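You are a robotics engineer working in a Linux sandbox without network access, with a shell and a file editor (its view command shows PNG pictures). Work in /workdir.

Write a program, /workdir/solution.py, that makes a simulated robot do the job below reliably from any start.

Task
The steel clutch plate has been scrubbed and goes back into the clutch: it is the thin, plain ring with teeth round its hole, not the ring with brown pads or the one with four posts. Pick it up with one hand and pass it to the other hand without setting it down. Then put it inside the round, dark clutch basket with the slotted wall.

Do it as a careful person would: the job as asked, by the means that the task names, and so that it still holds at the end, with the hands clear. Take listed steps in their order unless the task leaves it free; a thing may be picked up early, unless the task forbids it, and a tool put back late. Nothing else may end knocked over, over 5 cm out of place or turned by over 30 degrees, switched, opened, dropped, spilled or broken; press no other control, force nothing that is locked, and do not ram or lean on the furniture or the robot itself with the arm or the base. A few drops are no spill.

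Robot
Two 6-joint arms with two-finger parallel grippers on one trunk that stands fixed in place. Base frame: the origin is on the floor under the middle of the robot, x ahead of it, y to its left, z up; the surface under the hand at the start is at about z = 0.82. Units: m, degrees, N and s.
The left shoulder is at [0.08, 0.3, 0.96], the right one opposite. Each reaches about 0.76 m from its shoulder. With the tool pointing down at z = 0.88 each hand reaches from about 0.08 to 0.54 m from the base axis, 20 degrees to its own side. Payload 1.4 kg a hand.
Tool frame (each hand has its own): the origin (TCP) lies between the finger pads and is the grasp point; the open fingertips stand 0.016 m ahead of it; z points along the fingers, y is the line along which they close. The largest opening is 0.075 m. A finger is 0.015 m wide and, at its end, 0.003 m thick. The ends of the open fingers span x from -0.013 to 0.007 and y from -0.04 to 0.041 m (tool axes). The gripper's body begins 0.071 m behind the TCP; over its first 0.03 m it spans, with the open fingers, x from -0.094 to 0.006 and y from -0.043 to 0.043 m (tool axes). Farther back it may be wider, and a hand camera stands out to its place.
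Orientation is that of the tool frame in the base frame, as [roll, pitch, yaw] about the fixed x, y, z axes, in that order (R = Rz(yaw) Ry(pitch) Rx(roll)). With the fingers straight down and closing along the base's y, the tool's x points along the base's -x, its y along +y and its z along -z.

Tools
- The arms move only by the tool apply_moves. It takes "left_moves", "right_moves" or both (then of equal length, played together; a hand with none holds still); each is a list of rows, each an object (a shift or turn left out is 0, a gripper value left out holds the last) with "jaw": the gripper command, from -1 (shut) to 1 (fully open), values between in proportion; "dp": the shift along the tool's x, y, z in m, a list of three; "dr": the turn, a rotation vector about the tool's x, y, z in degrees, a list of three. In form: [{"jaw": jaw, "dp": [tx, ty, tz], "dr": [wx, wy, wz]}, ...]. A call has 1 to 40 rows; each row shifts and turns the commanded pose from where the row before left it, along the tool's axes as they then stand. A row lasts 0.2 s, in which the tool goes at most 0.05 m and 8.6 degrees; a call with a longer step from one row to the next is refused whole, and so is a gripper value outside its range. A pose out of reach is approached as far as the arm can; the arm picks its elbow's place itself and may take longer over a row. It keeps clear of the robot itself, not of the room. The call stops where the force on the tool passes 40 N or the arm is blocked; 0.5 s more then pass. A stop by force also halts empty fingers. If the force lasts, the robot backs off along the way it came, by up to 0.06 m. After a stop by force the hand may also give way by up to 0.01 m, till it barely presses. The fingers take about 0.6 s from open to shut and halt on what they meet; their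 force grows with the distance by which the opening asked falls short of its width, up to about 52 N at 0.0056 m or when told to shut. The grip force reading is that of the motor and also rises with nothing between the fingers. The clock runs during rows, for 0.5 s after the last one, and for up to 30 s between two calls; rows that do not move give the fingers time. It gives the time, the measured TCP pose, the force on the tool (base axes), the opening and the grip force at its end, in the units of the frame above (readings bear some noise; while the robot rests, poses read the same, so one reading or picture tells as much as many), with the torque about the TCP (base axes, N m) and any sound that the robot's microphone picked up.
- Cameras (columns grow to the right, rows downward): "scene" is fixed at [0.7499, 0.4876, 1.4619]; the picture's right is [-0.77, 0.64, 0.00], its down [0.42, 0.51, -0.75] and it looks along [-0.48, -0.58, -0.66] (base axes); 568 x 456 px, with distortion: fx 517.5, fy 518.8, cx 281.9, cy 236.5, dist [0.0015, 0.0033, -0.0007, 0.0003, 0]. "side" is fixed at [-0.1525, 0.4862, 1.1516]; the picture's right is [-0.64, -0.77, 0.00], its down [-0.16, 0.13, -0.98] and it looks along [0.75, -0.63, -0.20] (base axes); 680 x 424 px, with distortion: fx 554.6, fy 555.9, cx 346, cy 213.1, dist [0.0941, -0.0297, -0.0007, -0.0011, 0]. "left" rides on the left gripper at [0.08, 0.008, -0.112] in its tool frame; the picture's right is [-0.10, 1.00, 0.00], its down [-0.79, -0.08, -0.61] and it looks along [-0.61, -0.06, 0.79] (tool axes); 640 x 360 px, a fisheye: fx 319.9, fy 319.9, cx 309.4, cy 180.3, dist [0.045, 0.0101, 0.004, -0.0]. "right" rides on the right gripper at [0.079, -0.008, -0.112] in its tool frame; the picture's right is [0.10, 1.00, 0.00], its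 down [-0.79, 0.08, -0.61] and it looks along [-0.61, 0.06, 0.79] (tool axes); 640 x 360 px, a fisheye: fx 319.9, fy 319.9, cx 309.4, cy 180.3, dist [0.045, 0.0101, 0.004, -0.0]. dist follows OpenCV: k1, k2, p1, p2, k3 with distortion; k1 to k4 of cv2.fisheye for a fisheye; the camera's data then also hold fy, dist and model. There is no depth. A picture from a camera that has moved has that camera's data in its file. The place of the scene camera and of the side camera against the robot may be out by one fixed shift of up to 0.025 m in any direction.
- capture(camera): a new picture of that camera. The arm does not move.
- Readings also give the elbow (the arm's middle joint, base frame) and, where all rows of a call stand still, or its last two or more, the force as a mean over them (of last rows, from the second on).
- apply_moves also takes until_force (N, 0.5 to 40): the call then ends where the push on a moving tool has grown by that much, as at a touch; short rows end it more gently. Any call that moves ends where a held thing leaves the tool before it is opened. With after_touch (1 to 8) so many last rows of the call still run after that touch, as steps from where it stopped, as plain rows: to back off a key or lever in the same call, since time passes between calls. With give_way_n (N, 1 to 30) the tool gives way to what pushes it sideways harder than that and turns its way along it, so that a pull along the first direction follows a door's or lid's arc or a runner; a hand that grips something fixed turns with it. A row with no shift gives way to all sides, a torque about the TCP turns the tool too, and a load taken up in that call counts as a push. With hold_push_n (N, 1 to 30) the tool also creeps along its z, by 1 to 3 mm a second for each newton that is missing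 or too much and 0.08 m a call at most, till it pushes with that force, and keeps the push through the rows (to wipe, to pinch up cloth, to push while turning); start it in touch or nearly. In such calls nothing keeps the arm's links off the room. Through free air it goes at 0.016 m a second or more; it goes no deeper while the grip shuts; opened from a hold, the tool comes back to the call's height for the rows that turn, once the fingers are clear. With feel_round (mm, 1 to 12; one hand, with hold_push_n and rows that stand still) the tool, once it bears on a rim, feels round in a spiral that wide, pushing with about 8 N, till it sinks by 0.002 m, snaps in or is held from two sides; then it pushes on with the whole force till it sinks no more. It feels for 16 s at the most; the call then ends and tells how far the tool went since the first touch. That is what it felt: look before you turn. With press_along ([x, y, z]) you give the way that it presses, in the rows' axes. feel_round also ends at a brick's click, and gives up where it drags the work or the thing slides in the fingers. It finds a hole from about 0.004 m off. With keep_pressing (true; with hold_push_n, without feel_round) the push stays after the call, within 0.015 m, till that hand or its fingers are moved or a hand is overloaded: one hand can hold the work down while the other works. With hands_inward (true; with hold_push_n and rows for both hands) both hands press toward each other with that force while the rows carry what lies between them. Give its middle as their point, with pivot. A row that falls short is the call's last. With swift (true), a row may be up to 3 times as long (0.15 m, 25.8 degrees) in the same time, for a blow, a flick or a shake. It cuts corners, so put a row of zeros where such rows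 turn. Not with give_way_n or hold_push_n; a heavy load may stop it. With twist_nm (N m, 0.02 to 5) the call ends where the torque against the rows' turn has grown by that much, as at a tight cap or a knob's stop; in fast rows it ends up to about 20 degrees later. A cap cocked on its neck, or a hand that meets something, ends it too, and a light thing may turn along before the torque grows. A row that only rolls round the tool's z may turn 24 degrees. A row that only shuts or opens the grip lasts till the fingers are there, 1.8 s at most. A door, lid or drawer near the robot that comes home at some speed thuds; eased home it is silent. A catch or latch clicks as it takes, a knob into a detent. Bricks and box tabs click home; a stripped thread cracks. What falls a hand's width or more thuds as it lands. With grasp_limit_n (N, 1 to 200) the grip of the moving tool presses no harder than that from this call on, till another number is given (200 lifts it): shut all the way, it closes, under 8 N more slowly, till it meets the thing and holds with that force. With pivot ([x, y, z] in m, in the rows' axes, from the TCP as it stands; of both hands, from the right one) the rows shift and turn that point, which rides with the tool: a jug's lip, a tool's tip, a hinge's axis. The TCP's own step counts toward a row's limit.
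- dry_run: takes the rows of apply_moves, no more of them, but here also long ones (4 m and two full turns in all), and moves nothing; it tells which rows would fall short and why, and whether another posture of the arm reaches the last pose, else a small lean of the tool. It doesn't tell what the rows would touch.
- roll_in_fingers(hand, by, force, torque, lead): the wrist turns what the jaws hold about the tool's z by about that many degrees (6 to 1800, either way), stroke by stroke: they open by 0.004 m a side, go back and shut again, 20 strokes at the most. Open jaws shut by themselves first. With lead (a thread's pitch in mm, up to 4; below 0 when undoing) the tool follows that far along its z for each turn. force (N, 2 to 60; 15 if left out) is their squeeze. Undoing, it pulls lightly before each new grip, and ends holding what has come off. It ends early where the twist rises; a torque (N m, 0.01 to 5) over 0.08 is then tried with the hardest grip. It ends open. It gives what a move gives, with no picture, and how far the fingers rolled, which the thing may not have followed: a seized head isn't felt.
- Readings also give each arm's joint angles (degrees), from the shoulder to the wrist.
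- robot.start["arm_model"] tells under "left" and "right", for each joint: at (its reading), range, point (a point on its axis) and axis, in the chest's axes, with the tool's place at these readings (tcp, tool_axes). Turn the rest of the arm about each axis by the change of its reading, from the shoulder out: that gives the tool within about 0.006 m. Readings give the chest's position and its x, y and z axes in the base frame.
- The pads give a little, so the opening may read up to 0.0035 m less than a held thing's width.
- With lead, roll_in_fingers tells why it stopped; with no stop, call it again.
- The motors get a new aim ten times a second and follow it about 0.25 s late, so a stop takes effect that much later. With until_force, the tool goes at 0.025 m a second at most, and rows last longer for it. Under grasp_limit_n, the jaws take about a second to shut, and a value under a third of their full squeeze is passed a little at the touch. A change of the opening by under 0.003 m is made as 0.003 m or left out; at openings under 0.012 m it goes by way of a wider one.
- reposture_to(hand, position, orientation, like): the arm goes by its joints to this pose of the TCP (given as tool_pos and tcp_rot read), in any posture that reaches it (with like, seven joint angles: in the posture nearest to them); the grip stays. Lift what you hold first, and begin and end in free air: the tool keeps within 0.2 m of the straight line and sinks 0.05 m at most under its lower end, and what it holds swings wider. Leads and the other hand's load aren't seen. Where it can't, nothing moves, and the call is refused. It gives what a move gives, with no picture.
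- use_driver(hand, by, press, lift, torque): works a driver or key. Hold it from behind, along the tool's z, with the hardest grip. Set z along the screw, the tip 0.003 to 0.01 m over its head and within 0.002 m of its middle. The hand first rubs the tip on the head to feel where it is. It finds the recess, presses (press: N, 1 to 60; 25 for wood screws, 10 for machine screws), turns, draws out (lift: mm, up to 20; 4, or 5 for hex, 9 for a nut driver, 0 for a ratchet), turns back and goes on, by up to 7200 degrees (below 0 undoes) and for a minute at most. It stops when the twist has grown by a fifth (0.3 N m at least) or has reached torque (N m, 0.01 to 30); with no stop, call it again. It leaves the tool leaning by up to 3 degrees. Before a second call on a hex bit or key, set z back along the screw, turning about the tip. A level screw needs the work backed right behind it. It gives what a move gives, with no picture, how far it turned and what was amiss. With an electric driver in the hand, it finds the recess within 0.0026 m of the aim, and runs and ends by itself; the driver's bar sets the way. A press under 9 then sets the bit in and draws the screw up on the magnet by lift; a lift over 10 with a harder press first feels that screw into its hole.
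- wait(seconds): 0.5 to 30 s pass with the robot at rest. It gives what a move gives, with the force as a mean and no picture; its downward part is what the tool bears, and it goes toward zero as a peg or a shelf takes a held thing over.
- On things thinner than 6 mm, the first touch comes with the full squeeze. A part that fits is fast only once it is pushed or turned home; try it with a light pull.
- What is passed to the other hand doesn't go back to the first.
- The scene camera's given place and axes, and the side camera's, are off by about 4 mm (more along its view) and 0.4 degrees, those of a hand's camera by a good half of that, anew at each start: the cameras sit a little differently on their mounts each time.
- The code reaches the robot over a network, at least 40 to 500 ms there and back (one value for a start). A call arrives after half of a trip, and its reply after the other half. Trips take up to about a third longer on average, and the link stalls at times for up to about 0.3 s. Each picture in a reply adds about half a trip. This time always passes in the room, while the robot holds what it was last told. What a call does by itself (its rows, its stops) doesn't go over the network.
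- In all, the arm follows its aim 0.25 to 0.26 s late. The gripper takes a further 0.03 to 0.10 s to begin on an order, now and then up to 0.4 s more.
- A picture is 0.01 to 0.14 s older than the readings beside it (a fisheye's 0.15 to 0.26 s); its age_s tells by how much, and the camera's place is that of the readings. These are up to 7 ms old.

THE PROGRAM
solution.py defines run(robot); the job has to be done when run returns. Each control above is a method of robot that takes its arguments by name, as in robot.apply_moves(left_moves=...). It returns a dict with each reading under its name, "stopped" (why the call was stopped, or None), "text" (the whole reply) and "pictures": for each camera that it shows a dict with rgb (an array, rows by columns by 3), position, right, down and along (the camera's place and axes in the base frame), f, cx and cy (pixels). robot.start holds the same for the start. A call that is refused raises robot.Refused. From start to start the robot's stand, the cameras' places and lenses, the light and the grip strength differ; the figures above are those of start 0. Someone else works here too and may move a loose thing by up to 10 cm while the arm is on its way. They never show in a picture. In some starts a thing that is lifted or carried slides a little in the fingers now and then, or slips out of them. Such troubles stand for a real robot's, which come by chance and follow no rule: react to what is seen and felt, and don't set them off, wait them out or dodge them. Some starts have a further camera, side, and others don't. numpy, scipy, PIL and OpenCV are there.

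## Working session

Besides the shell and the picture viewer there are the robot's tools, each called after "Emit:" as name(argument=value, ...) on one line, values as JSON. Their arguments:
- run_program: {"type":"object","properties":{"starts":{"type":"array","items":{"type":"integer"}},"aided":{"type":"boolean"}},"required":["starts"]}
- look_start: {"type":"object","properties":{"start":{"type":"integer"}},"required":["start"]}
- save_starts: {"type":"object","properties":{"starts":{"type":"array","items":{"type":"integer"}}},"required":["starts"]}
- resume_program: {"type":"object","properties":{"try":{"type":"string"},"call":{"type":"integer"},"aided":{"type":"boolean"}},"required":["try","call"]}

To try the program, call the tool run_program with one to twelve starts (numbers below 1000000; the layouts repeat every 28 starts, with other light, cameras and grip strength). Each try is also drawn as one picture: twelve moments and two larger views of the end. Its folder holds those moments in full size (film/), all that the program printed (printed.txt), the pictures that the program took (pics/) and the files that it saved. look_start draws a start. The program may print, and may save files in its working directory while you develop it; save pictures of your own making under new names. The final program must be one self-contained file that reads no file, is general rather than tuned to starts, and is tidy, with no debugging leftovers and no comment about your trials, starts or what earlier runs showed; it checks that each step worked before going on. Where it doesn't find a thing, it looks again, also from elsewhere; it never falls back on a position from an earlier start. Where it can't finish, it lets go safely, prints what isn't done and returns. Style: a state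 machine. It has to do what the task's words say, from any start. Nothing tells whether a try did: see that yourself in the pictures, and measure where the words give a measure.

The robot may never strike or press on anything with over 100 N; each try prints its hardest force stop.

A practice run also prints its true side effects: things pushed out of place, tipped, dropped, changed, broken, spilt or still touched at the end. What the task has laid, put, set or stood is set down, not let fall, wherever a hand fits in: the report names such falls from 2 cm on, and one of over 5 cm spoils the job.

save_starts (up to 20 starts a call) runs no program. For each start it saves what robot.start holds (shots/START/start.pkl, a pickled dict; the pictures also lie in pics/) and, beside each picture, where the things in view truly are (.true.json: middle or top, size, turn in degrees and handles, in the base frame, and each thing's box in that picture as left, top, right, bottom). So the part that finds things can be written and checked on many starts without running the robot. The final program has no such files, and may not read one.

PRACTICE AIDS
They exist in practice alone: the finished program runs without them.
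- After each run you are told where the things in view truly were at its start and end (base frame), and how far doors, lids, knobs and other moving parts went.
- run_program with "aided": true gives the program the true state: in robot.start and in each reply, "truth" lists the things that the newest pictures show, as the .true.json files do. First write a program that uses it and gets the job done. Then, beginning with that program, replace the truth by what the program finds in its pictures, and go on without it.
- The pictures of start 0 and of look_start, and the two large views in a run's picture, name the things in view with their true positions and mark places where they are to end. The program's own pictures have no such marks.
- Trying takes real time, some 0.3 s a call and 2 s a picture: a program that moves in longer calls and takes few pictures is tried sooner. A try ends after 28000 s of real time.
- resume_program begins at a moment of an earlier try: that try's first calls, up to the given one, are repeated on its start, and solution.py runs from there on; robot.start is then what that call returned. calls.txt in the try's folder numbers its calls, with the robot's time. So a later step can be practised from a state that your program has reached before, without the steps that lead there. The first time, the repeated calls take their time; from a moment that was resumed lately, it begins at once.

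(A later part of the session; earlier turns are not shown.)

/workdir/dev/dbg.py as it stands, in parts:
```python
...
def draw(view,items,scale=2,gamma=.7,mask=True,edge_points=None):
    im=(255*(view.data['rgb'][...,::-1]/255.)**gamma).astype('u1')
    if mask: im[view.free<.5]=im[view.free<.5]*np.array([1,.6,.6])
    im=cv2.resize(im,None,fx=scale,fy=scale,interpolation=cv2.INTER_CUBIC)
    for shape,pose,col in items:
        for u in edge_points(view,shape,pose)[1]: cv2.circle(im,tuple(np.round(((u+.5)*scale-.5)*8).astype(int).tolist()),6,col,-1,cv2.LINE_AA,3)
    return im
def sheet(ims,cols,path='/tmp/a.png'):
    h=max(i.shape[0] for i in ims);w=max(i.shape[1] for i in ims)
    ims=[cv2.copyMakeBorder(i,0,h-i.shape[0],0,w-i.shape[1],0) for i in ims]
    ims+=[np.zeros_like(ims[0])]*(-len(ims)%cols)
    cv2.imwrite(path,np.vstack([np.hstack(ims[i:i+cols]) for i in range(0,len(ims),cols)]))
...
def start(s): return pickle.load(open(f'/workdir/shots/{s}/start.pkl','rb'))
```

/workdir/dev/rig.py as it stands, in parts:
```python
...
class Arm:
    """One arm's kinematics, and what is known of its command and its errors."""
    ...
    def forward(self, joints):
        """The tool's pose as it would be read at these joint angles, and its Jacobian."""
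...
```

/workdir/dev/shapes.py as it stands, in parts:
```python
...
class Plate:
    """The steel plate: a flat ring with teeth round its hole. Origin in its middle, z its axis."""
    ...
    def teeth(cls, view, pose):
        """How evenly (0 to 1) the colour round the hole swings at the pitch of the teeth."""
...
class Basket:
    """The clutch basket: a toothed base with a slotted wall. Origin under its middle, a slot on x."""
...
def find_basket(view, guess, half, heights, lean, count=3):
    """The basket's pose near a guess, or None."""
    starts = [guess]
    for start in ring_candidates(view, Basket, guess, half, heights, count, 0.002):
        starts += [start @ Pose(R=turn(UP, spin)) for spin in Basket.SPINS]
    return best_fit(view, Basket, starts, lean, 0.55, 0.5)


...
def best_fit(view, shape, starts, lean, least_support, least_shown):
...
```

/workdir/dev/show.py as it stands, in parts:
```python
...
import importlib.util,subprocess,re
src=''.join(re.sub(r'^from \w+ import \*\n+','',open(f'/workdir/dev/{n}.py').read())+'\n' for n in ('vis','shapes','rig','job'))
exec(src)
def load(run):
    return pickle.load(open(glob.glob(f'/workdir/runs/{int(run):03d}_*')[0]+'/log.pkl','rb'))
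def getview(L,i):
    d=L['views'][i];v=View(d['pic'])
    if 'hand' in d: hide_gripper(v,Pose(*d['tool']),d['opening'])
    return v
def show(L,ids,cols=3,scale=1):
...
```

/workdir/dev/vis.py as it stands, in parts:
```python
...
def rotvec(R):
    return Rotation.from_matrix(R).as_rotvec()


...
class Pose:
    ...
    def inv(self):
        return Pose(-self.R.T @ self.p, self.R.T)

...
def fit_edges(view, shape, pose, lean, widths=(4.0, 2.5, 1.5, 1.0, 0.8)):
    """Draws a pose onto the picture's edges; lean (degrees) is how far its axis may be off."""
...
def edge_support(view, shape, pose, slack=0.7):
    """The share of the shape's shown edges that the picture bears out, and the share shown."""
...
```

View /tmp/a.png

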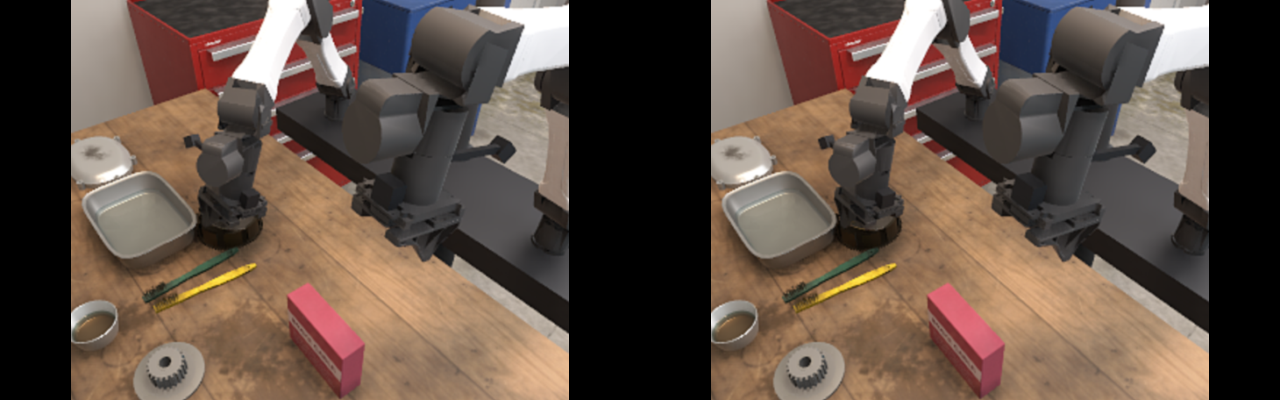

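Emit:
run_program(starts=[0,1])

```text
start 0: the program ran to its end; ended at 100 s after 83 calls; force stops 0; side effects: none; picture: runs/007_start0/film.png
truly, at the start (base frame, m): steel clutch plate middle [0.52, 0.2, 0.931], turned 0.0 degrees; clutch basket top [0.48, -0.15, 0.825], turned 0.0 degrees; brake cable box middle [0.52, 0.2, 0.875], turned 90.0 degrees; clutch basket middle [0.48, -0.15, 0.84], turned 0.0 degrees; friction disc middle [0.578, 0.341, 0.828], turned 26.0 degrees; friction disc middle [0.578, 0.343, 0.825], turned 13.0 degrees; friction disc middle [0.578, 0.345, 0.822], turned 0.0 degrees; wash tray middle [0.618, -0.255, 0.847], turned 90.0 degrees; green nylon brush middle [0.598, -0.082, 0.83], turned 0.0 degrees; sprocket cover middle [0.611, -0.543, 0.834], turned 88.0 degrees; yellow wire brush middle [0.593, -0.039, 0.83], turned -8.0 degrees; red rag middle [0.628, 0.57, 0.823], its own corners [[0.532, 0.436, 0.821], [0.75, 0.47, 0.821], [0.721, 0.704, 0.821], [0.498, 0.673, 0.821]], 99% lying open; clutch hub middle [0.718, 0.07, 0.837], turned 0.0 degrees
truly, at the end (base frame, m): steel clutch plate middle [0.52, 0.2, 0.931], turned 0.0 degrees; clutch basket top [0.48, -0.15, 0.825], turned 0.0 degrees; clutch basket middle [0.48, -0.15, 0.84], turned 0.0 degrees; green nylon brush middle [0.598, -0.082, 0.83], turned 0.0 degrees; brake cable box middle [0.52, 0.2, 0.875], turned 90.0 degrees; yellow wire brush middle [0.593, -0.039, 0.83], turned -8.0 degrees; wash tray middle [0.618, -0.255, 0.847], turned 90.0 degrees; friction disc middle [0.578, 0.341, 0.828], turned 26.0 degrees; friction disc middle [0.578, 0.343, 0.825], turned 13.0 degrees; friction disc middle [0.578, 0.345, 0.822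], turned 0.0 degrees; oil dish middle [0.778, -0.07, 0.838], turned 0.0 degrees; clutch hub middle [0.718, 0.07, 0.837], turned 0.0 degrees; red cap middle [0.878, -0.19, 1.01], turned -90.0 degrees; purple-label oil bottle middle [0.878, -0.19, 0.919], turned -90.0 degrees; clutch spring middle [0.861, 0.003, 0.835], turned 0.0 degrees; clutch spring middle [0.853, 0.037, 0.835], turned 0.0 degrees
#1 t6.2 r n28 [ 514. -149.  955.] err [ 0.5  1.3 -1.3] 0.5 F[6. 2. 2.] w0.075 g0.1
#43 t58.2 l n43 [ 399.  261. 1029.] err [-0.6  1.  -1.2] 0.5 F[-0. -1.  3.] w0.075 g0.0

start 1: the program ran to its end; ended at 127 s after 83 calls; force stops 0; side effects: none; picture: runs/007_start1/film.png
truly, at the start (base frame, m): steel clutch plate middle [0.57, 0.2, 0.931], turned 0.0 degrees; clutch basket top [0.53, -0.15, 0.825], turned 0.0 degrees; brake cable box middle [0.57, 0.2, 0.875], turned 90.0 degrees; clutch basket middle [0.53, -0.15, 0.84], turned 0.0 degrees; friction disc middle [0.628, 0.341, 0.828], turned 26.0 degrees; friction disc middle [0.628, 0.343, 0.825], turned 13.0 degrees; friction disc middle [0.628, 0.345, 0.822], turned 0.0 degrees; wash tray middle [0.668, -0.255, 0.847], turned 90.0 degrees; green nylon brush middle [0.648, -0.082, 0.83], turned 0.0 degrees; sprocket cover middle [0.661, -0.543, 0.834], turned 88.0 degrees; yellow wire brush middle [0.643, -0.039, 0.83], turned -8.0 degrees; red rag middle [0.678, 0.57, 0.823], its own corners [[0.582, 0.436, 0.821], [0.8, 0.47, 0.821], [0.771, 0.704, 0.821], [0.548, 0.673, 0.821]], 99% lying open; clutch hub middle [0.768, 0.07, 0.837], turned 0.0 degrees
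truly, at the end (base frame, m): steel clutch plate middle [0.57, 0.2, 0.931], turned 0.0 degrees; clutch basket top [0.53, -0.15, 0.825], turned 0.0 degrees; clutch basket middle [0.53, -0.15, 0.84], turned 0.0 degrees; green nylon brush middle [0.648, -0.082, 0.83], turned 0.0 degrees; brake cable box middle [0.57, 0.2, 0.875], turned 90.0 degrees; yellow wire brush middle [0.643, -0.039, 0.83], turned -8.0 degrees; wash tray middle [0.668, -0.255, 0.847], turned 90.0 degrees; friction disc middle [0.628, 0.341, 0.828], turned 26.0 degrees; friction disc middle [0.628, 0.343, 0.825], turned 13.0 degrees; friction disc middle [0.628, 0.345, 0.822], turned 0.0 degrees; oil dish middle [0.828, -0.07, 0.838], turned 0.0 degrees; clutch hub middle [0.768, 0.07, 0.837], turned 0.0 degrees; purple-label oil bottle middle [0.928, -0.19, 0.919], turned -90.0 degrees; red cap middle [0.928, -0.19, 1.01], turned -90.0 degrees; sprocket cover middle [0.661, -0.543, 0.834], turned 88.0 degrees
#1 t6.4 r n28 [ 514. -148.  953.] err [ 0.6  1.5 -2.9] 0.4 F[7. 3. 1.] w0.0749 g0.0
#43 t72.1 l n43 [ 401.  261. 1028.] err [ 0.6  1.1 -1.9] 0.6 F[-0. -0.  3.] w0.0749 g0.1
```

```bash
cd /workdir; python3 - <<'E'
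import pickle,numpy as np
np.set_printoptions(precision=2,suppress=True,linewidth=170)
for s in (0,1):
    h=pickle.load(open(f'runs/007_start{s}/h.pkl','rb'))
    for n in ('right','left'):
        if s==1 and n=='left': continue
        print(s,n,h[n][0][1])
        for d,c,q in h[n]: print(f'{d:5.2f}',c-q, ' q',q-h[n][0][2])
E
```

```text
0 right [ 26.89  31.42  73.77  55.17 100.08 -65.35]
 0.25 [ 0.21 -0.68  0.31 -0.37  0.3  -0.08]  q [0. 0. 0. 0. 0. 0.]
 0.25 [ 0.2  -0.27  0.08  0.24  0.4   0.16]  q [ 0.26 -0.16  0.48 -0.36  0.14  0.01]
 0.25 [0.16 0.   0.2  0.33 0.33 0.42]  q [ 0.55 -0.19  0.61 -0.2   0.47 -0.01]
 0.25 [0.14 0.24 0.22 0.13 0.3  0.25]  q [ 0.81 -0.17  0.84  0.25  0.75  0.41]
 0.25 [ 0.23  0.44 -0.44  0.52  0.49  0.43]  q [ 0.98 -0.12  1.75  0.12  0.81  0.48]
 0.25 [ 0.24  0.65 -0.31  0.4   0.61  0.24]  q [ 1.22 -0.09  1.87  0.49  0.93  0.93]
 0.25 [0.28 0.64 0.01 0.25 0.58 0.44]  q [1.42 0.18 1.8  0.88 1.21 0.97]
 0.25 [0.2  0.48 0.19 0.12 0.53 0.19]  q [1.75 0.58 1.88 1.27 1.52 1.48]
-0.25 [-0.01  0.02  0.1  -0.01  0.22 -0.11]  q [1.72 0.79 1.71 1.14 1.58 1.53]
-0.25 [-0.05 -0.26  0.31 -0.45  0.17 -0.08]  q [1.51 0.82 1.25 1.34 1.37 1.25]
-0.25 [-0.23 -0.57  0.24 -0.4   0.07 -0.28]  q [1.43 0.89 1.07 1.04 1.23 1.2 ]
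-0.25 [-0.4  -0.74  0.17 -0.29 -0.28 -0.5 ]  q [1.35 0.81 0.89 0.67 1.33 1.16]
-0.25 [-0.37 -0.98  0.28 -0.6  -0.45 -0.14]  q [1.07 0.8  0.54 0.74 1.25 0.56]
-0.25 [-0.36 -1.06 -0.05 -0.31 -0.32 -0.33]  q [0.82 0.62 0.61 0.2  0.86 0.5 ]
-0.25 [-0.39 -0.94  0.05 -0.3  -0.39 -0.6 ]  q [ 0.6   0.25  0.26 -0.07  0.69  0.51]
-0.25 [-0.37 -0.94 -0.08 -0.32 -0.59 -0.24]  q [ 0.33  0.01  0.14 -0.3   0.63 -0.09]
-0.25 [-0.19 -0.65  0.02  0.02 -0.3  -0.21]  q [-0.1  -0.53 -0.21 -0.89  0.1  -0.37]
-0.25 [-0.3  -0.76 -0.44 -0.06 -0.34 -0.39]  q [-0.24 -0.67  0.   -1.06 -0.12 -0.44]
-0.25 [-0.43 -0.83  0.04 -0.26 -0.42 -0.25]  q [-0.36 -0.85 -0.73 -1.11 -0.28 -0.83]
-0.25 [-0.47 -0.91  0.32 -0.04 -0.54 -0.46]  q [-0.57 -1.02 -1.26 -1.58 -0.42 -0.87]
-0.25 [-0.44 -1.04  0.03 -0.21 -0.39 -0.23]  q [-0.86 -1.14 -1.22 -1.66 -0.81 -1.35]
-0.25 [-0.52 -1.1   0.14 -0.3  -0.52 -0.48]  q [-1.03 -1.34 -1.58 -1.82 -0.93 -1.36]
 0.25 [-0.35 -0.89  0.41  0.05 -0.34 -0.29]  q [-0.94 -1.3  -1.6  -1.91 -0.86 -1.29]
 0.25 [-0.13 -0.55 -0.11  0.42 -0.12  0.06]  q [-0.91 -1.38 -0.83 -2.03 -0.84 -1.4 ]
 0.25 [ 0.01 -0.36  0.2   0.36  0.17  0.3 ]  q [-0.81 -1.33 -0.88 -1.72 -0.87 -1.38]
 0.25 [ 0.13 -0.19  0.21  0.23  0.32  0.13]  q [-0.67 -1.25 -0.64 -1.35 -0.78 -0.96]
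 0.25 [0.13 0.17 0.31 0.35 0.43 0.39]  q [-0.43 -1.35 -0.49 -1.22 -0.63 -0.97]
 0.25 [0.12 0.47 0.16 0.08 0.21 0.22]  q [-0.16 -1.4  -0.1  -0.7  -0.16 -0.55]
 0.25 [ 0.24  0.65 -0.25  0.47  0.41  0.47]  q [-0.04 -1.34  0.56 -0.83 -0.11 -0.55]
 0.25 [0.07 0.57 0.06 0.2  0.16 0.01]  q [ 0.39 -1.01  0.5  -0.31  0.39  0.16]
 0.25 [ 0.19  0.53  0.29 -0.12  0.43  0.32]  q [ 0.51 -0.72  0.52  0.25  0.37  0.1 ]
 0.25 [ 0.11  0.16  0.34 -0.11  0.13  0.16]  q [ 0.85 -0.09  0.72  0.49  0.91  0.5 ]
-2.00 [-0.32 -1.11  0.21 -0.47 -0.45 -0.31]  q [-0.72 -0.82 -1.15 -1.15 -0.51 -1.02]
 2.00 [0.22 0.39 0.45 0.04 0.42 0.62]  q [ 0.74 -0.32  0.61  0.35  0.63  0.05]
-1.00 [-0.31 -0.57 -0.61  0.04 -0.39 -0.35]  q [ 0.26 -0.37  0.67 -0.66  0.43  0.02]
 1.00 [0.1  0.37 0.19 0.14 0.09 0.17]  q [ 0.86 -0.3   0.87  0.24  0.96  0.49]
-1.50 [-0.3  -0.83 -0.05 -0.18 -0.38 -0.26]  q [-0.25 -0.6  -0.39 -0.94 -0.07 -0.57]
 1.50 [0.17 0.58 0.15 0.12 0.39 0.26]  q [ 0.78 -0.51  0.91  0.26  0.65  0.41]
-3.00 [-0.49 -0.96 -0.15 -0.37 -0.53 -0.43]  q [-1.55 -1.98 -1.79 -2.25 -1.42 -1.9 ]
 3.00 [0.14 0.49 0.18 0.22 0.45 0.42]  q [ 0.81 -0.42  0.88  0.17  0.6   0.24]
0 left [-23.14   5.13 150.18 -63.87  21.81  90.5 ]
 0.25 [ 0.16  0.46  0.51 -0.34  0.31  0.37]  q [0. 0. 0. 0. 0. 0.]
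 0.25 [-0.01  0.28  0.09 -0.04 -0.05  0.28]  q [ 0.42  0.43  0.67 -0.05  0.61  0.34]
 0.25 [0.07 0.47 0.19 0.17 0.14 0.07]  q [ 0.59  0.49  0.82 -0.01  0.67  0.8 ]
 0.25 [ 0.08  0.15  0.38  0.28  0.27 -0.07]  q [0.84 1.07 0.88 0.13 0.79 1.18]
 0.25 [ 0.17 -0.03  0.39  0.67  0.49 -0.24]  q [ 0.99  1.49  1.12 -0.01  0.82  1.6 ]
 0.25 [ 0.19 -0.13  0.19  1.03  0.25 -0.46]  q [ 1.22  1.84  1.58 -0.12  1.31  2.07]
 0.25 [ 0.29  0.18  0.39 -0.75  0.43  0.15]  q [1.37 1.79 1.62 1.9  1.38 1.72]
 0.25 [ 0.29  0.26  0.59 -0.49  0.55  0.19]  q [1.63 1.95 1.67 1.9  1.51 1.92]
-0.25 [ 0.05 -0.03  0.03 -0.09  0.1  -0.14]  q [1.62 2.   1.98 1.25 1.71 2.01]
-0.25 [ 0.01 -0.1  -0.24 -0.28 -0.07 -0.1 ]  q [1.41 1.81 2.01 1.19 1.63 1.71]
-0.25 [-0.15 -0.04 -0.46 -0.61 -0.36  0.22]  q [1.32 1.51 1.98 1.26 1.67 1.15]
-0.25 [-0.19 -0.3  -0.73  0.65 -0.44 -0.49]  q [ 1.1   1.51  1.99 -0.24  1.5   1.61]
-0.25 [-0.17 -0.39 -0.5   0.2  -0.25 -0.13]  q [ 0.83  1.35  1.51 -0.04  1.06  1.  ]
-0.25 [-0.08 -0.04 -0.59 -0.3  -0.39  0.06]  q [0.49 0.76 1.35 0.21 0.95 0.56]
-0.25 [ 0.06  0.25 -0.6  -0.07 -0.18 -0.16]  q [ 0.11  0.22  1.11 -0.28  0.49  0.53]
-0.25 [ 0.06  0.06 -0.58  0.13  0.11 -0.23]  q [-0.14  0.16  0.84 -0.72 -0.05  0.34]
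-0.25 [-0.04 -0.26 -0.59  0.26 -0.09 -0.18]  q [-0.3   0.22  0.6  -1.1  -0.1   0.05]
-0.25 [-0.04 -0.24 -0.43 -0.4  -0.19  0.01]  q [-0.55 -0.04  0.19 -0.69 -0.25 -0.4 ]
-0.25 [ 0.1  -0.19 -0.26 -0.81 -0.06  0.04]  q [-0.93 -0.34 -0.22 -0.53 -0.63 -0.68]
-0.25 [ 0.05 -0.23 -0.57  1.04 -0.19 -0.82]  q [-1.14 -0.56 -0.17 -2.63 -0.75 -0.06]
-0.25 [ 0.07 -0.2  -0.56  0.3   0.05 -0.33]  q [-1.41 -0.84 -0.43 -2.14 -1.24 -0.8 ]
-0.25 [ 0.02 -0.32 -0.58  0.27 -0.18 -0.22]  q [-1.61 -0.97 -0.66 -2.36 -1.26 -1.16]
 0.25 [ 0.17  0.29 -0.37 -0.66  0.05  0.24]  q [-1.51 -1.33 -0.62 -1.18 -1.24 -1.37]
 0.25 [ 0.27  0.57 -0.09 -0.48  0.24  0.2 ]  q [-1.35 -1.36 -0.64 -1.12 -1.18 -1.08]
 0.25 [ 0.38  0.47  0.1  -0.39  0.44  0.19]  q [-1.22 -1.01 -0.59 -0.95 -1.13 -0.82]
 0.25 [ 0.41  0.18  0.26 -0.38  0.66  0.15]  q [-1.   -0.47 -0.5  -0.71 -1.1  -0.53]
 0.25 [ 0.45  0.55  0.13 -0.74  0.29  0.21]  q [-0.79 -0.59 -0.12 -0.1  -0.48 -0.34]
 0.25 [ 0.31  0.61  0.33 -0.79  0.35  0.37]  q [-0.39 -0.39 -0.07  0.2  -0.29 -0.25]
 0.25 [ 0.3   0.28  0.27 -0.2   0.55  0.23]  q [-0.14  0.18  0.24 -0.14 -0.24  0.13]
 0.25 [ 0.19  0.46  0.3  -0.18  0.35  0.06]  q [0.22 0.26 0.46 0.08 0.21 0.55]
 0.25 [ 0.42  0.23  0.4   0.16  0.6  -0.09]  q [ 0.24  0.73  0.62 -0.01  0.21  0.95]
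 0.25 [ 0.25  0.07  0.08  0.66  0.25 -0.37]  q [ 0.66  1.14  1.19 -0.25  0.81  1.49]
-2.00 [ 0.01 -0.37 -0.39 -0.41 -0.04 -0.01]  q [-1.1  -0.42 -0.35 -1.19 -0.9  -0.87]
 2.00 [ 0.36  0.69  0.44 -0.39  0.75  0.4 ]  q [0.55 0.52 0.82 0.8  0.31 0.72]
-1.00 [-0.11 -0.24 -0.7  -0.24 -0.25 -0.2 ]  q [ 0.03  0.45  0.96 -0.35  0.31  0.31]
 1.00 [ 0.36  0.48  0.2  -0.17  0.46  0.1 ]  q [0.55 0.73 1.06 0.58 0.6  1.01]
-1.50 [-0.08 -0.07 -0.75  0.02 -0.43 -0.24]  q [-0.51 -0.22  0.51 -1.11 -0.01 -0.14]
 1.50 [ 0.33  0.33 -0.11  0.57  0.33  0.04]  q [ 0.58  0.88  1.37 -0.17  0.73  1.08]
-3.00 [-0.15 -0.12 -0.84 -0.58 -0.63 -0.17]  q [-1.94 -1.67 -0.89 -2.01 -1.31 -1.71]
 3.00 [ 0.26  0.81  0.42 -0.45  0.44  0.96]  q [0.65 0.4  0.85 0.86 0.62 0.16]
1 right [ 26.86  31.45  73.76  55.14 100.07 -65.37]
 0.25 [ 0.06 -0.69  0.03  0.21  0.21 -0.2 ]  q [0. 0. 0. 0. 0. 0.]
 0.25 [ 0.27 -0.45  0.39 -0.26  0.56  0.07]  q [ 0.04  0.01 -0.12  0.73 -0.1  -0.02]
 0.25 [ 0.16 -0.17 -0.04  0.32  0.38  0.29]  q [ 0.4  -0.02  0.56  0.4   0.33  0.  ]
 0.25 [ 0.33  0.03  0.31 -0.1   0.5   0.27]  q [0.48 0.04 0.47 1.06 0.46 0.28]
 0.25 [0.26 0.29 0.15 0.17 0.46 0.48]  q [0.8  0.03 0.87 1.04 0.75 0.32]
 0.25 [ 0.11  0.53  0.13 -0.02  0.19  0.23]  q [1.2  0.03 1.15 1.48 1.27 0.81]
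 0.25 [0.23 0.74 0.18 0.23 0.44 0.44]  q [1.34 0.07 1.34 1.48 1.27 0.86]
 0.25 [0.22 0.44 0.34 0.2  0.44 0.24]  q [1.59 0.63 1.44 1.76 1.52 1.3 ]
-0.25 [ 0.07  0.08  0.21 -0.19  0.18  0.09]  q [1.49 0.73 1.32 1.9  1.53 1.2 ]
-0.25 [-0.04 -0.11  0.08  0.09 -0.01 -0.2 ]  q [1.35 0.67 1.19 1.38 1.47 1.25]
-0.25 [-0.07 -0.39  0.28 -0.39 -0.13 -0.46]  q [1.13 0.7  0.75 1.61 1.34 1.26]
-0.25 [-0.24 -0.48 -0.2   0.25 -0.36 -0.4 ]  q [1.06 0.55 0.98 0.71 1.31 0.94]
-0.25 [-0.22 -0.65 -0.09 -0.17 -0.31 -0.13]  q [0.79 0.46 0.62 0.88 1.02 0.43]
-0.25 [-0.23 -0.85 -0.15 -0.21 -0.34 -0.39]  q [0.54 0.42 0.43 0.67 0.79 0.43]
-0.25 [-0.11 -1.07  0.37 -0.55 -0.07 -0.2 ]  q [ 0.18  0.38 -0.34  0.76  0.28 -0.01]
-0.25 [-0.25 -1.05  0.08 -0.22 -0.27 -0.44]  q [ 0.06  0.12 -0.3   0.18  0.23 -0.02]
-0.25 [-0.28 -0.87 -0.09 -0.21 -0.29 -0.31]  q [-0.16 -0.32 -0.38 -0.08  0.   -0.39]
-0.25 [-0.16 -0.94 -0.21 -0.16 -0.44 -0.42]  q [-0.53 -0.5  -0.52 -0.38 -0.1  -0.54]
-0.25 [-0.2  -0.94  0.04 -0.28 -0.21 -0.19]  q [-0.74 -0.75 -1.01 -0.51 -0.58 -1.01]
-0.25 [-0.22 -0.98 -0.01 -0.38 -0.45 -0.32]  q [-0.96 -0.95 -1.22 -0.66 -0.59 -1.14]
-0.25 [-0.33 -0.9   0.12 -0.29 -0.55 -0.16]  q [-1.11 -1.28 -1.59 -1.   -0.74 -1.55]
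-0.25 [-0.28 -1.06  0.07 -0.43 -0.38 -0.38]  q [-1.41 -1.37 -1.8  -1.1  -1.16 -1.58]
 0.25 [-0.18 -0.83  0.49 -0.34 -0.16 -0.18]  q [-1.25 -1.35 -1.96 -0.95 -1.14 -1.53]
 0.25 [ 0.01 -0.51  0.17  0.06  0.06  0.14]  q [-1.2  -1.43 -1.39 -1.1  -1.1  -1.6 ]
 0.25 [ 0.16 -0.34  0.32  0.15  0.27 -0.02]  q [-1.09 -1.35 -1.29 -0.94 -1.07 -1.18]
 0.25 [ 0.17 -0.01  0.23  0.18  0.42  0.24]  q [-0.85 -1.42 -0.95 -0.72 -0.96 -1.19]
 0.25 [ 0.23  0.24  0.41 -0.17  0.39  0.19]  q [-0.67 -1.43 -0.88 -0.12 -0.68 -0.89]
 0.25 [0.26 0.43 0.17 0.17 0.59 0.34]  q [-0.45 -1.37 -0.39 -0.2  -0.64 -0.79]
 0.25 [0.17 0.55 0.16 0.2  0.23 0.12]  q [-0.1  -1.24 -0.13  0.01 -0.02 -0.33]
 0.25 [0.13 0.37 0.02 0.24 0.2  0.38]  q [ 0.18 -0.8   0.25  0.22  0.26 -0.34]
 0.25 [0.24 0.46 0.22 0.22 0.38 0.17]  q [ 0.33 -0.64  0.31  0.49  0.33  0.13]
 0.25 [0.16 0.53 0.33 0.2  0.34 0.38]  q [ 0.65 -0.46  0.45  0.76  0.62  0.17]
-2.00 [-0.33 -0.72 -0.49 -0.41 -0.54 -0.28]  q [-0.86 -1.21 -0.73 -0.63 -0.51 -1.17]
 2.00 [ 0.09  0.42  0.71  0.04  0.35 -0.02]  q [ 0.72 -0.35  0.07  0.92  0.61  0.57]
-1.00 [-0.22 -0.51 -0.27  0.06 -0.23 -0.31]  q [ 0.04 -0.42  0.05 -0.1   0.19 -0.14]
 1.00 [0.05 0.5  0.35 0.41 0.08 0.04]  q [ 0.76 -0.43  0.43  0.55  0.88  0.51]
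-1.50 [-0.18 -0.97 -0.23 -0.45 -0.44 -0.54]  q [-0.51 -0.47 -0.5  -0.09 -0.1  -0.41]
 1.50 [ 0.4   0.39  0.72 -0.08  0.53  0.24]  q [ 0.41 -0.32  0.05  1.04  0.43  0.3 ]
-3.00 [-0.09 -1.03 -0.31 -0.39 -0.33 -0.29]  q [-2.09 -1.91 -1.91 -1.65 -1.71 -2.16]
 3.00 [ 0.37  0.19  0.41 -0.28  0.44  0.23]  q [ 0.44 -0.13  0.37  1.24  0.52  0.32]
```

```bash
cd /workdir; python3 - <<'E'
import pickle,numpy as np,sys
sys.path.insert(0,'dev')
from rig import *
import dbg
np.set_printoptions(precision=2,suppress=True,linewidth=170)
L=pickle.load(open('runs/005_start0/log.pkl','rb'))
for i,v in enumerate(L['views']):
    if 'hand' in v: print(i,v['hand'],v['tool'][0]*1000,v['joints'])
print()
for m in L['moves']: print(m[0],m[5],m[2],m[3]-m[2])
st=dbg.start(0)
for s in (0,1):
    h=pickle.load(open(f'runs/007_start{s}/h.pkl','rb'))
    a=Arm('right',st)
    print(s)
    for d,c,q in h['right'][:32:1]: 
        A,B=a.forward(c)[0],a.forward(q)[0]
        if s==0: print(d,(A.p-B.p)*1000,np.degrees(rotvec(A.R@B.R.T)))
E
```

```text
1 left [ 449.8  208.9 1048.7] [13.13 25.79 56.23 80.27 90.1   0.6 ]
2 right [ 426.4 -162.9  965.6] [20.35 27.82 72.2  70.48 89.59 -0.05]
3 left [ 449.   240.8 1021.5] [-16.8   15.12 138.92 -65.45  25.28  87.56]
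4 left [436.3 245.6 971. ] [-18.18  24.39 144.41 -80.2   25.17  85.67]
5 left [473.7 210.7 937.5] [-11.29  38.7  132.86 -85.39  26.18  87.13]
6 left [474.4 211.  982.3] [-11.29  28.09 133.06 -73.38  26.45  86.9 ]
7 right [ 413.2  -42.9 1033.1] [31.92 25.07 63.14 66.91 82.14 11.55]
8 right [431.5 -29.5 971.2] [32.51 29.09 71.18 55.5  83.32 12.01]
9 right [442.8 -18.3 942.8] [32.38 30.37 76.53 46.23 81.56 11.27]
10 right [443.1 -15.9 939.8] [32.15 32.8  73.11 49.21 80.35 11.76]
11 right [441.9 -13.8 940.3] [32.23 32.85 73.   49.24 79.73 11.77]
12 right [442.5 -14.8 939.8] [32.23 32.81 73.13 49.14 80.14 11.75]
13 right [436.  -77.9 940.7] [29.74 46.33 47.94 80.96 90.58 10.5 ]
14 right [ 515.1 -157.8  920.5] [ 25.49  38.2   69.66  58.22  99.85 -64.3 ]
15 right [ 509.1 -156.8  895.6] [ 26.11  38.37  75.12  53.35 100.44 -64.09]
16 right [ 515.7 -155.1  878.8] [ 26.27  39.8   77.02  50.05 100.73 -70.64]
17 right [ 516.5 -154.3  862.5] [ 25.94  43.38  74.03  52.19  99.56 -71.06]
18 right [ 519.8 -154.6  863. ] [ 24.92  45.67  69.09  56.55  97.07 -71.67]
19 right [ 521.1 -154.7  862. ] [ 24.87  45.85  69.04  56.23  97.14 -71.65]
20 right [ 467.1 -159.4  927.8] [19.03 42.81 56.95 74.65 90.03  0.33]

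left 3.8 [13.13 25.78 56.28 80.24 90.1   0.6 ] [-0.08  0.78 -0.87  0.29 -0.34 -0.31]
right 7.3 [20.37 27.73 72.31 70.36 89.69 -0.03] [ 0.25  0.52 -0.48  0.06 -0.04  0.33]
left 15.5 [-16.75  15.21 138.97 -65.82  25.32  87.77] [-0.18 -0.19  0.29 -0.59 -0.28  0.18]
left 17.9 [-18.18  24.34 144.41 -80.16  25.17  85.57] [-0.2   0.84  0.06 -0.43 -0.23 -0.38]
left 20.6 [-16.63  34.82 136.32 -85.62  20.85  87.57] [ 0.23  0.75 -0.52 -0.74 -0.27  0.5 ]
left 22.6 [-11.43  38.62 133.14 -85.85  25.93  87.07] [ 0.27  0.78 -0.77  0.59  0.41 -0.19]
left 23.4 [-11.29  38.72 132.85 -85.41  26.18  87.13] [ 0.17  0.7  -0.74  0.79  0.34 -0.33]
left 25.9 [-11.21  39.27 132.39 -85.23  26.47  87.09] [ 0.09  0.15 -0.27  0.61  0.05 -0.28]
left 28.5 [-11.29  28.07 133.08 -73.4   26.44  86.9 ] [ 0.17 -0.84 -0.75 -0.44  0.08 -0.09]
left 34.2 [ 22.29   9.81 149.74 -62.58  56.66  51.04] [ 0.36  0.53  0.31 -2.18  0.44 -0.34]
right 35.1 [20.46 27.74 72.4  70.27 89.59 -0.03] [ 0.16  0.51 -0.56  0.15  0.06  0.33]
right 37.3 [31.91 25.18 62.98 67.06 82.11 11.55] [ 0.45 -0.98  0.35 -0.53 -0.12  0.4 ]
right 41.4 [32.66 28.72 71.96 55.68 82.76 12.04] [ 0.28  0.73  0.26 -0.4   0.63  0.21]
right 42.2 [32.34 29.3  71.19 55.45 83.2  11.59] [-0.07  0.55 -0.7  -0.17  0.46 -0.13]
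right 43.0 [32.67 29.21 70.68 56.13 83.04 12.01] [ 0.26 -0.73 -0.25  0.07 -0.05  0.32]
right 43.8 [32.49 29.15 71.11 55.52 83.27 11.9 ] [-0.23 -0.76  0.66 -0.47 -0.28 -0.33]
right 46.6 [32.17 30.59 76.48 46.62 81.67 11.12] [-0.19  0.29  0.78 -0.72 -0.28 -0.1 ]
right 47.4 [32.4  30.39 77.21 45.71 81.68 11.86] [ 0.14 -0.93  0.24 -0.09  0.26  0.1 ]
right 48.1 [32.15 30.11 76.51 46.61 81.86 11.51] [-0.27 -0.66 -0.5   0.35  0.12 -0.54]
right 48.9 [32.41 30.29 76.48 46.26 81.59 11.28] [ 0.05  0.62  0.6  -0.26 -0.25 -0.36]
right 50.9 [31.79 32.6  73.55 49.56 80.39 11.46] [-0.23  0.46 -0.31  0.16 -0.33  0.24]
right 51.7 [32.03 32.53 73.02 49.15 80.18 11.62] [ 0.22 -0.75  0.26 -0.45 -0.22  0.06]
right 52.5 [31.81 32.41 74.16 49.66 80.28 10.95] [-0.1  -0.63  0.59 -0.17  0.29 -0.04]
right 53.2 [32.15 32.85 73.02 49.33 80.33 11.77] [ 0.23  0.24  0.25 -0.96  0.25  0.24]
right 55.7 [32.23 32.85 73.   49.24 79.73 11.77] [ 0.15  0.24  0.28 -0.86  0.85  0.24]
left 57.7 [ 22.44   9.94 149.99 -63.82  57.05  51.09] [ 0.21  0.39  0.06 -0.94  0.05 -0.38]
left 59.3 [ 14.07  -1.96 159.95 -62.54  48.83  49.89] [-0.14 -0.33  0.05  0.65 -0.39 -0.34]
left 65.4 [ 8.93 18.65 64.39 81.91 93.49  0.7 ] [-0.17  0.53 -0.47  0.13  0.28 -0.17]
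right 67.7 [29.73 46.3  48.   80.92 90.58 10.49] [-0.07  0.16 -0.04 -0.16  0.47  0.17]
right 74.7 [ 25.5   38.21  69.64  58.23  99.85 -64.29] [-0.27 -1.4   0.55 -0.57  0.62 -0.6 ]
right 77.0 [ 25.82  37.8   75.02  52.42 100.23 -64.83] [ 0.34  0.31  0.03 -0.2   0.78 -0.09]
right 77.8 [ 26.03  38.38  74.16  53.29 100.43 -64.01] [ 0.23  0.22 -0.52 -0.01  0.73  0.19]
right 78.7 [ 25.72  38.23  74.54  52.33 100.4  -64.56] [-0.07 -0.91  0.35 -0.25  0.22 -0.17]
right 79.4 [ 26.1   38.37  75.13  53.26 100.48 -64.11] [ 0.25  0.22 -0.26 -0.03  0.13  0.22]
right 82.4 [ 26.49  39.82  77.07  49.06 100.89 -70.96] [ 0.18  0.36 -0.1  -0.13  0.38 -0.23]
right 83.2 [ 26.24  40.14  77.19  50.58 100.65 -70.65] [-0.13  0.18 -0.06 -0.25 -0.16  0.23]
right 83.9 [ 26.48  40.04  77.39  49.08 100.37 -70.88] [ 0.32 -1.09 -0.22 -0.28  0.08 -0.29]
right 84.8 [ 26.32  39.8   77.    50.09 100.74 -70.59] [-0.08 -0.94 -0.89  0.09  0.44  0.11]
right 87.4 [ 25.98  43.01  74.58  51.78  99.63 -71.57] [-0.2   1.14 -1.24  0.55 -0.5  -0.1 ]
right 88.3 [ 25.94  43.63  73.35  53.    99.49 -71.21] [-0.33  1.39 -0.34 -0.25 -0.81  0.48]
right 89.3 [ 25.91  43.51  73.7   52.49  99.54 -70.98] [-0.43  1.75  1.12 -1.23 -1.17  0.22]
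right 90.2 [ 25.9   43.34  74.08  52.14  99.46 -71.08] [-0.53  2.3   1.3  -1.17 -1.45 -0.54]
right 92.8 [ 25.35  46.19  68.31  57.39  98.15 -71.69] [-1.    3.87  1.5  -1.73 -2.86 -0.7 ]
right 94.2 [ 25.28  45.77  69.18  56.57  98.03 -71.87] [-1.36  4.29  2.6  -2.83 -2.95 -0.66]
right 95.5 [ 25.04  45.7   69.12  56.58  97.42 -71.91] [-1.49  4.35  2.2  -2.26 -2.33 -0.58]
right 96.9 [ 24.91  45.68  69.04  56.59  97.07 -71.69] [-1.48  4.38  2.28 -2.27 -1.99 -0.13]
right 99.1 [ 24.87  45.85  69.04  56.23  97.14 -71.65] [-1.44  4.2   2.29 -1.91 -2.06 -0.17]
right 102.9 [ 24.76  42.63  65.75  64.92  96.34 -71.19] [ 0.09 -1.28  0.36 -0.35 -0.31  0.29]
right 107.3 [19.04 42.82 56.93 74.66 90.03  0.34] [-0.34 -0.17  0.41 -0.28 -0.21  0.06]
0
0.25 [0.01 0.96 4.41] [ 0.05 -0.79  0.19]
0.25 [-1.4  -0.05  1.85] [-0.31 -0.13 -0.08]
0.25 [-2.33 -0.59 -1.16] [-0.37  0.33 -0.34]
0.25 [-1.58 -0.35 -2.84] [-0.44  0.38 -0.19]
0.25 [-0.74  0.35 -1.06] [-0.51  0.23 -0.32]
0.25 [-0.63  0.03 -3.05] [-0.79  0.37 -0.16]
0.25 [-1.62  0.08 -4.49] [-0.77  0.5  -0.29]
0.25 [-1.43 -0.5  -4.08] [-0.76  0.43 -0.11]
-0.25 [-0.02 -0.82 -0.39] [-0.27  0.01  0.03]
-0.25 [ 0.87 -0.57  0.95] [ 0.01 -0.43 -0.02]
-0.25 [ 1.55 -1.55  3.63] [ 0.19 -0.67  0.02]
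-0.25 [ 1.72 -2.05  4.86] [ 0.47 -0.62  0.15]
-0.25 [ 1.97 -0.99  6.24] [ 0.94 -0.96 -0.1 ]
-0.25 [ 2.4  -1.25  8.55] [ 0.8  -1.12  0.05]
-0.25 [ 2.11 -1.54  7.11] [ 0.65 -0.88  0.29]
-0.25 [ 2.1  -0.66  7.61] [ 1.   -0.94  0.05]
-0.25 [ 0.27 -0.81  4.76] [ 0.44 -0.42  0.11]
-0.25 [ 2.51 -0.68  8.35] [ 0.68 -1.    0.18]
-0.25 [ 1.64 -1.99  6.38] [ 0.71 -0.77 -0.04]
-0.25 [ 0.04 -2.92  5.16] [ 0.53 -0.37  0.15]
-0.25 [ 1.42 -2.28  8.17] [ 0.76 -0.95 -0.07]
-0.25 [ 1.57 -2.68  8.13] [ 0.76 -0.95  0.12]
0.25 [-0.88 -2.78  4.47] [ 0.34 -0.26  0.05]
0.25 [-0.96 -1.32  4.36] [ 0.23 -0.17 -0.14]
0.25 [-2.06 -1.29  1.38] [-0.1   0.12 -0.33]
0.25 [-1.69 -0.58  0.35] [-0.33  0.1  -0.11]
0.25 [-2.53 -1.21 -3.14] [-0.57  0.57 -0.38]
0.25 [-1.1  -0.06 -4.49] [-0.41  0.54 -0.16]
0.25 [-1.39  0.46 -3.99] [-0.56  0.61 -0.33]
0.25 [-1.   -0.35 -4.85] [-0.51  0.67  0.01]
0.25 [-1.03  0.01 -5.16] [-0.57  0.43 -0.24]
0.25 [-1.18  0.05 -2.84] [-0.24  0.28 -0.08]
1
```

```bash
cd /workdir; python3 - <<'E'
import re
s=open('dev/show.py').read()
s=s.replace("""    return pickle.load(open(glob.glob(f'/workdir/runs/{int(run):03d}_*')[0]+'/log.pkl','rb'))""",
"""    return pickle.load(open(folder(run)+'/log.pkl','rb'))
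def folder(run):
    run=str(run)
    if ':' in run: a,b=run.split(':'); return f'/workdir/runs/{int(a):03d}_start{b}'
    if run[0]=='s': return sorted(glob.glob(f'/workdir/runs/*_start{run[1:]}'))[-1]
    return glob.glob(f'/workdir/runs/{int(run):03d}_*')[0]""")
open('dev/show.py','w').write(s)
E
python3 dev/show.py 5 3,4,5,6,7,10,13,16,18 3 0.8
```

```text
(no output)
```

View /tmp/a.png

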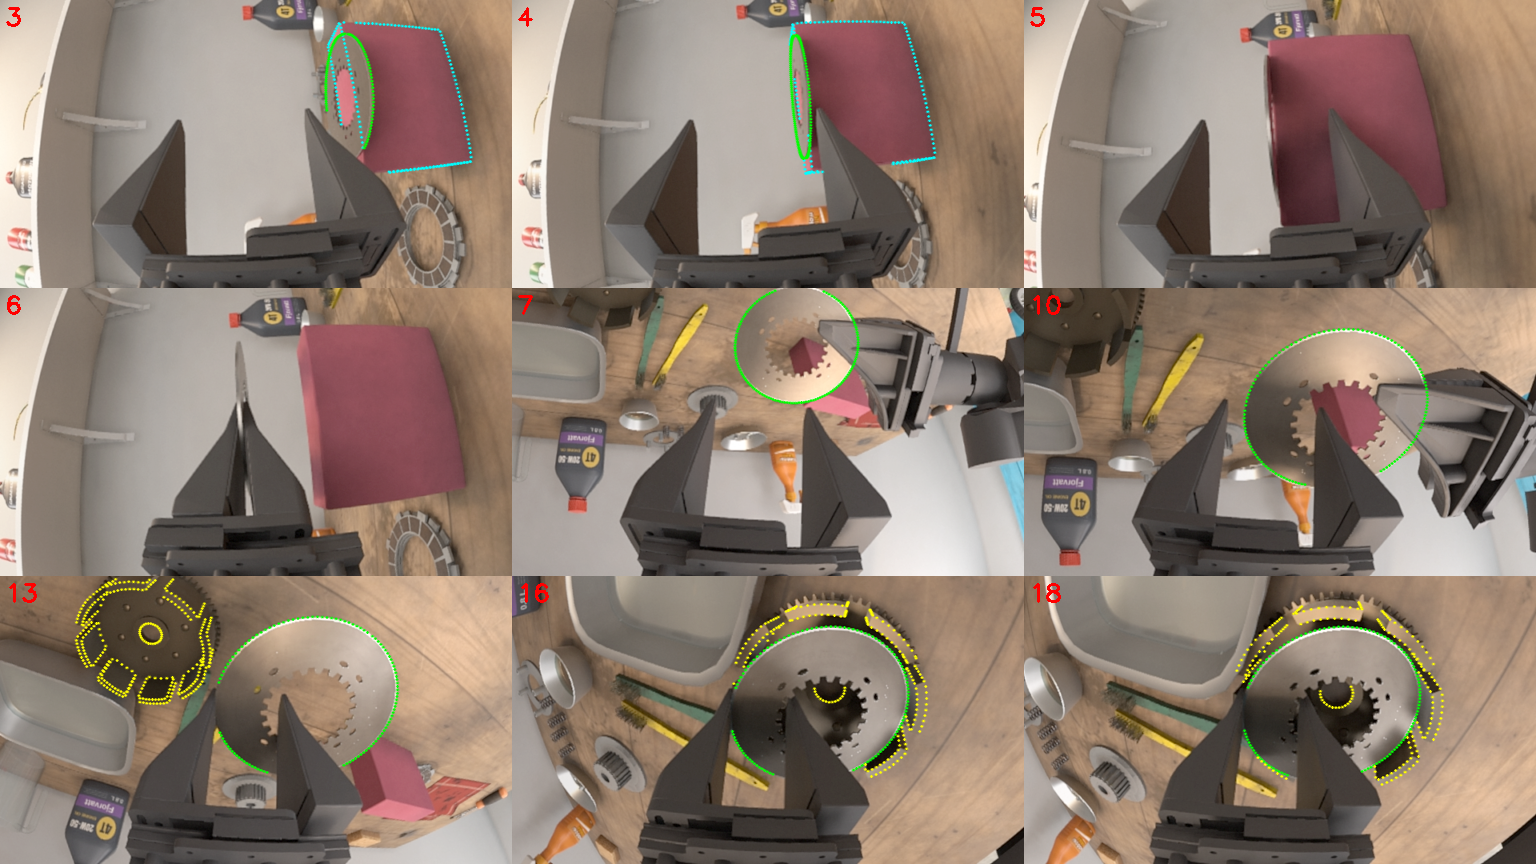

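```bash
cd /workdir; cat > /tmp/t.py <<'E'
import sys; sys.path.insert(0,'/workdir/dev')
from show import *
L=load(5)
v=getview(L,20)
b=find_basket(v,Pose((.484,-.155,.81)),(.05,.05),(-.01,0,.01),5)
print(b.p,edge_support(v,Basket,b))
g=b@Pose((0,0,Basket.FLOOR+.001))
p=fit_edges(v,Plate,g,5); l=b.inv()@p
print(l.p,l.z,edge_support(v,Plate,p),Plate.teeth(v,p),Plate.teeth(v,g))
v.screen=p
b=best_fit(v,Basket,[b],5,.3,.1);print(b.p,edge_support(v,Basket,b))
ims=[draw(v,[(Basket,b,(0,255,255)),(Plate,p,(0,255,0))],2,edge_points=edge_points)]
sheet(ims,1)
st=start(0);a=Arm('left',st);print(a.low,a.high);a=Arm('right',st);print(a.low,a.high)
E
python3 /tmp/t.py
```

```text
[ 0.4916 -0.1511  0.815 ] (0.763308712253617, 0.8964497041420119)
[-0.0097 -0.006   0.0139] [-0.0589 -0.1218  0.9908] (0.7415344674451433, 0.9791666666666666) 0.16514527594381942 0.3709651167010174
[ 0.4915 -0.1511  0.8152] (0.758797420533755, 0.8402366863905325)
[-148.  -88.    2.  -88.    2. -118.] [173. 118. 175.  88. 178. 118.]
[-148.  -88.    2.  -88.    2. -118.] [173. 118. 175.  88. 178. 118.]
```

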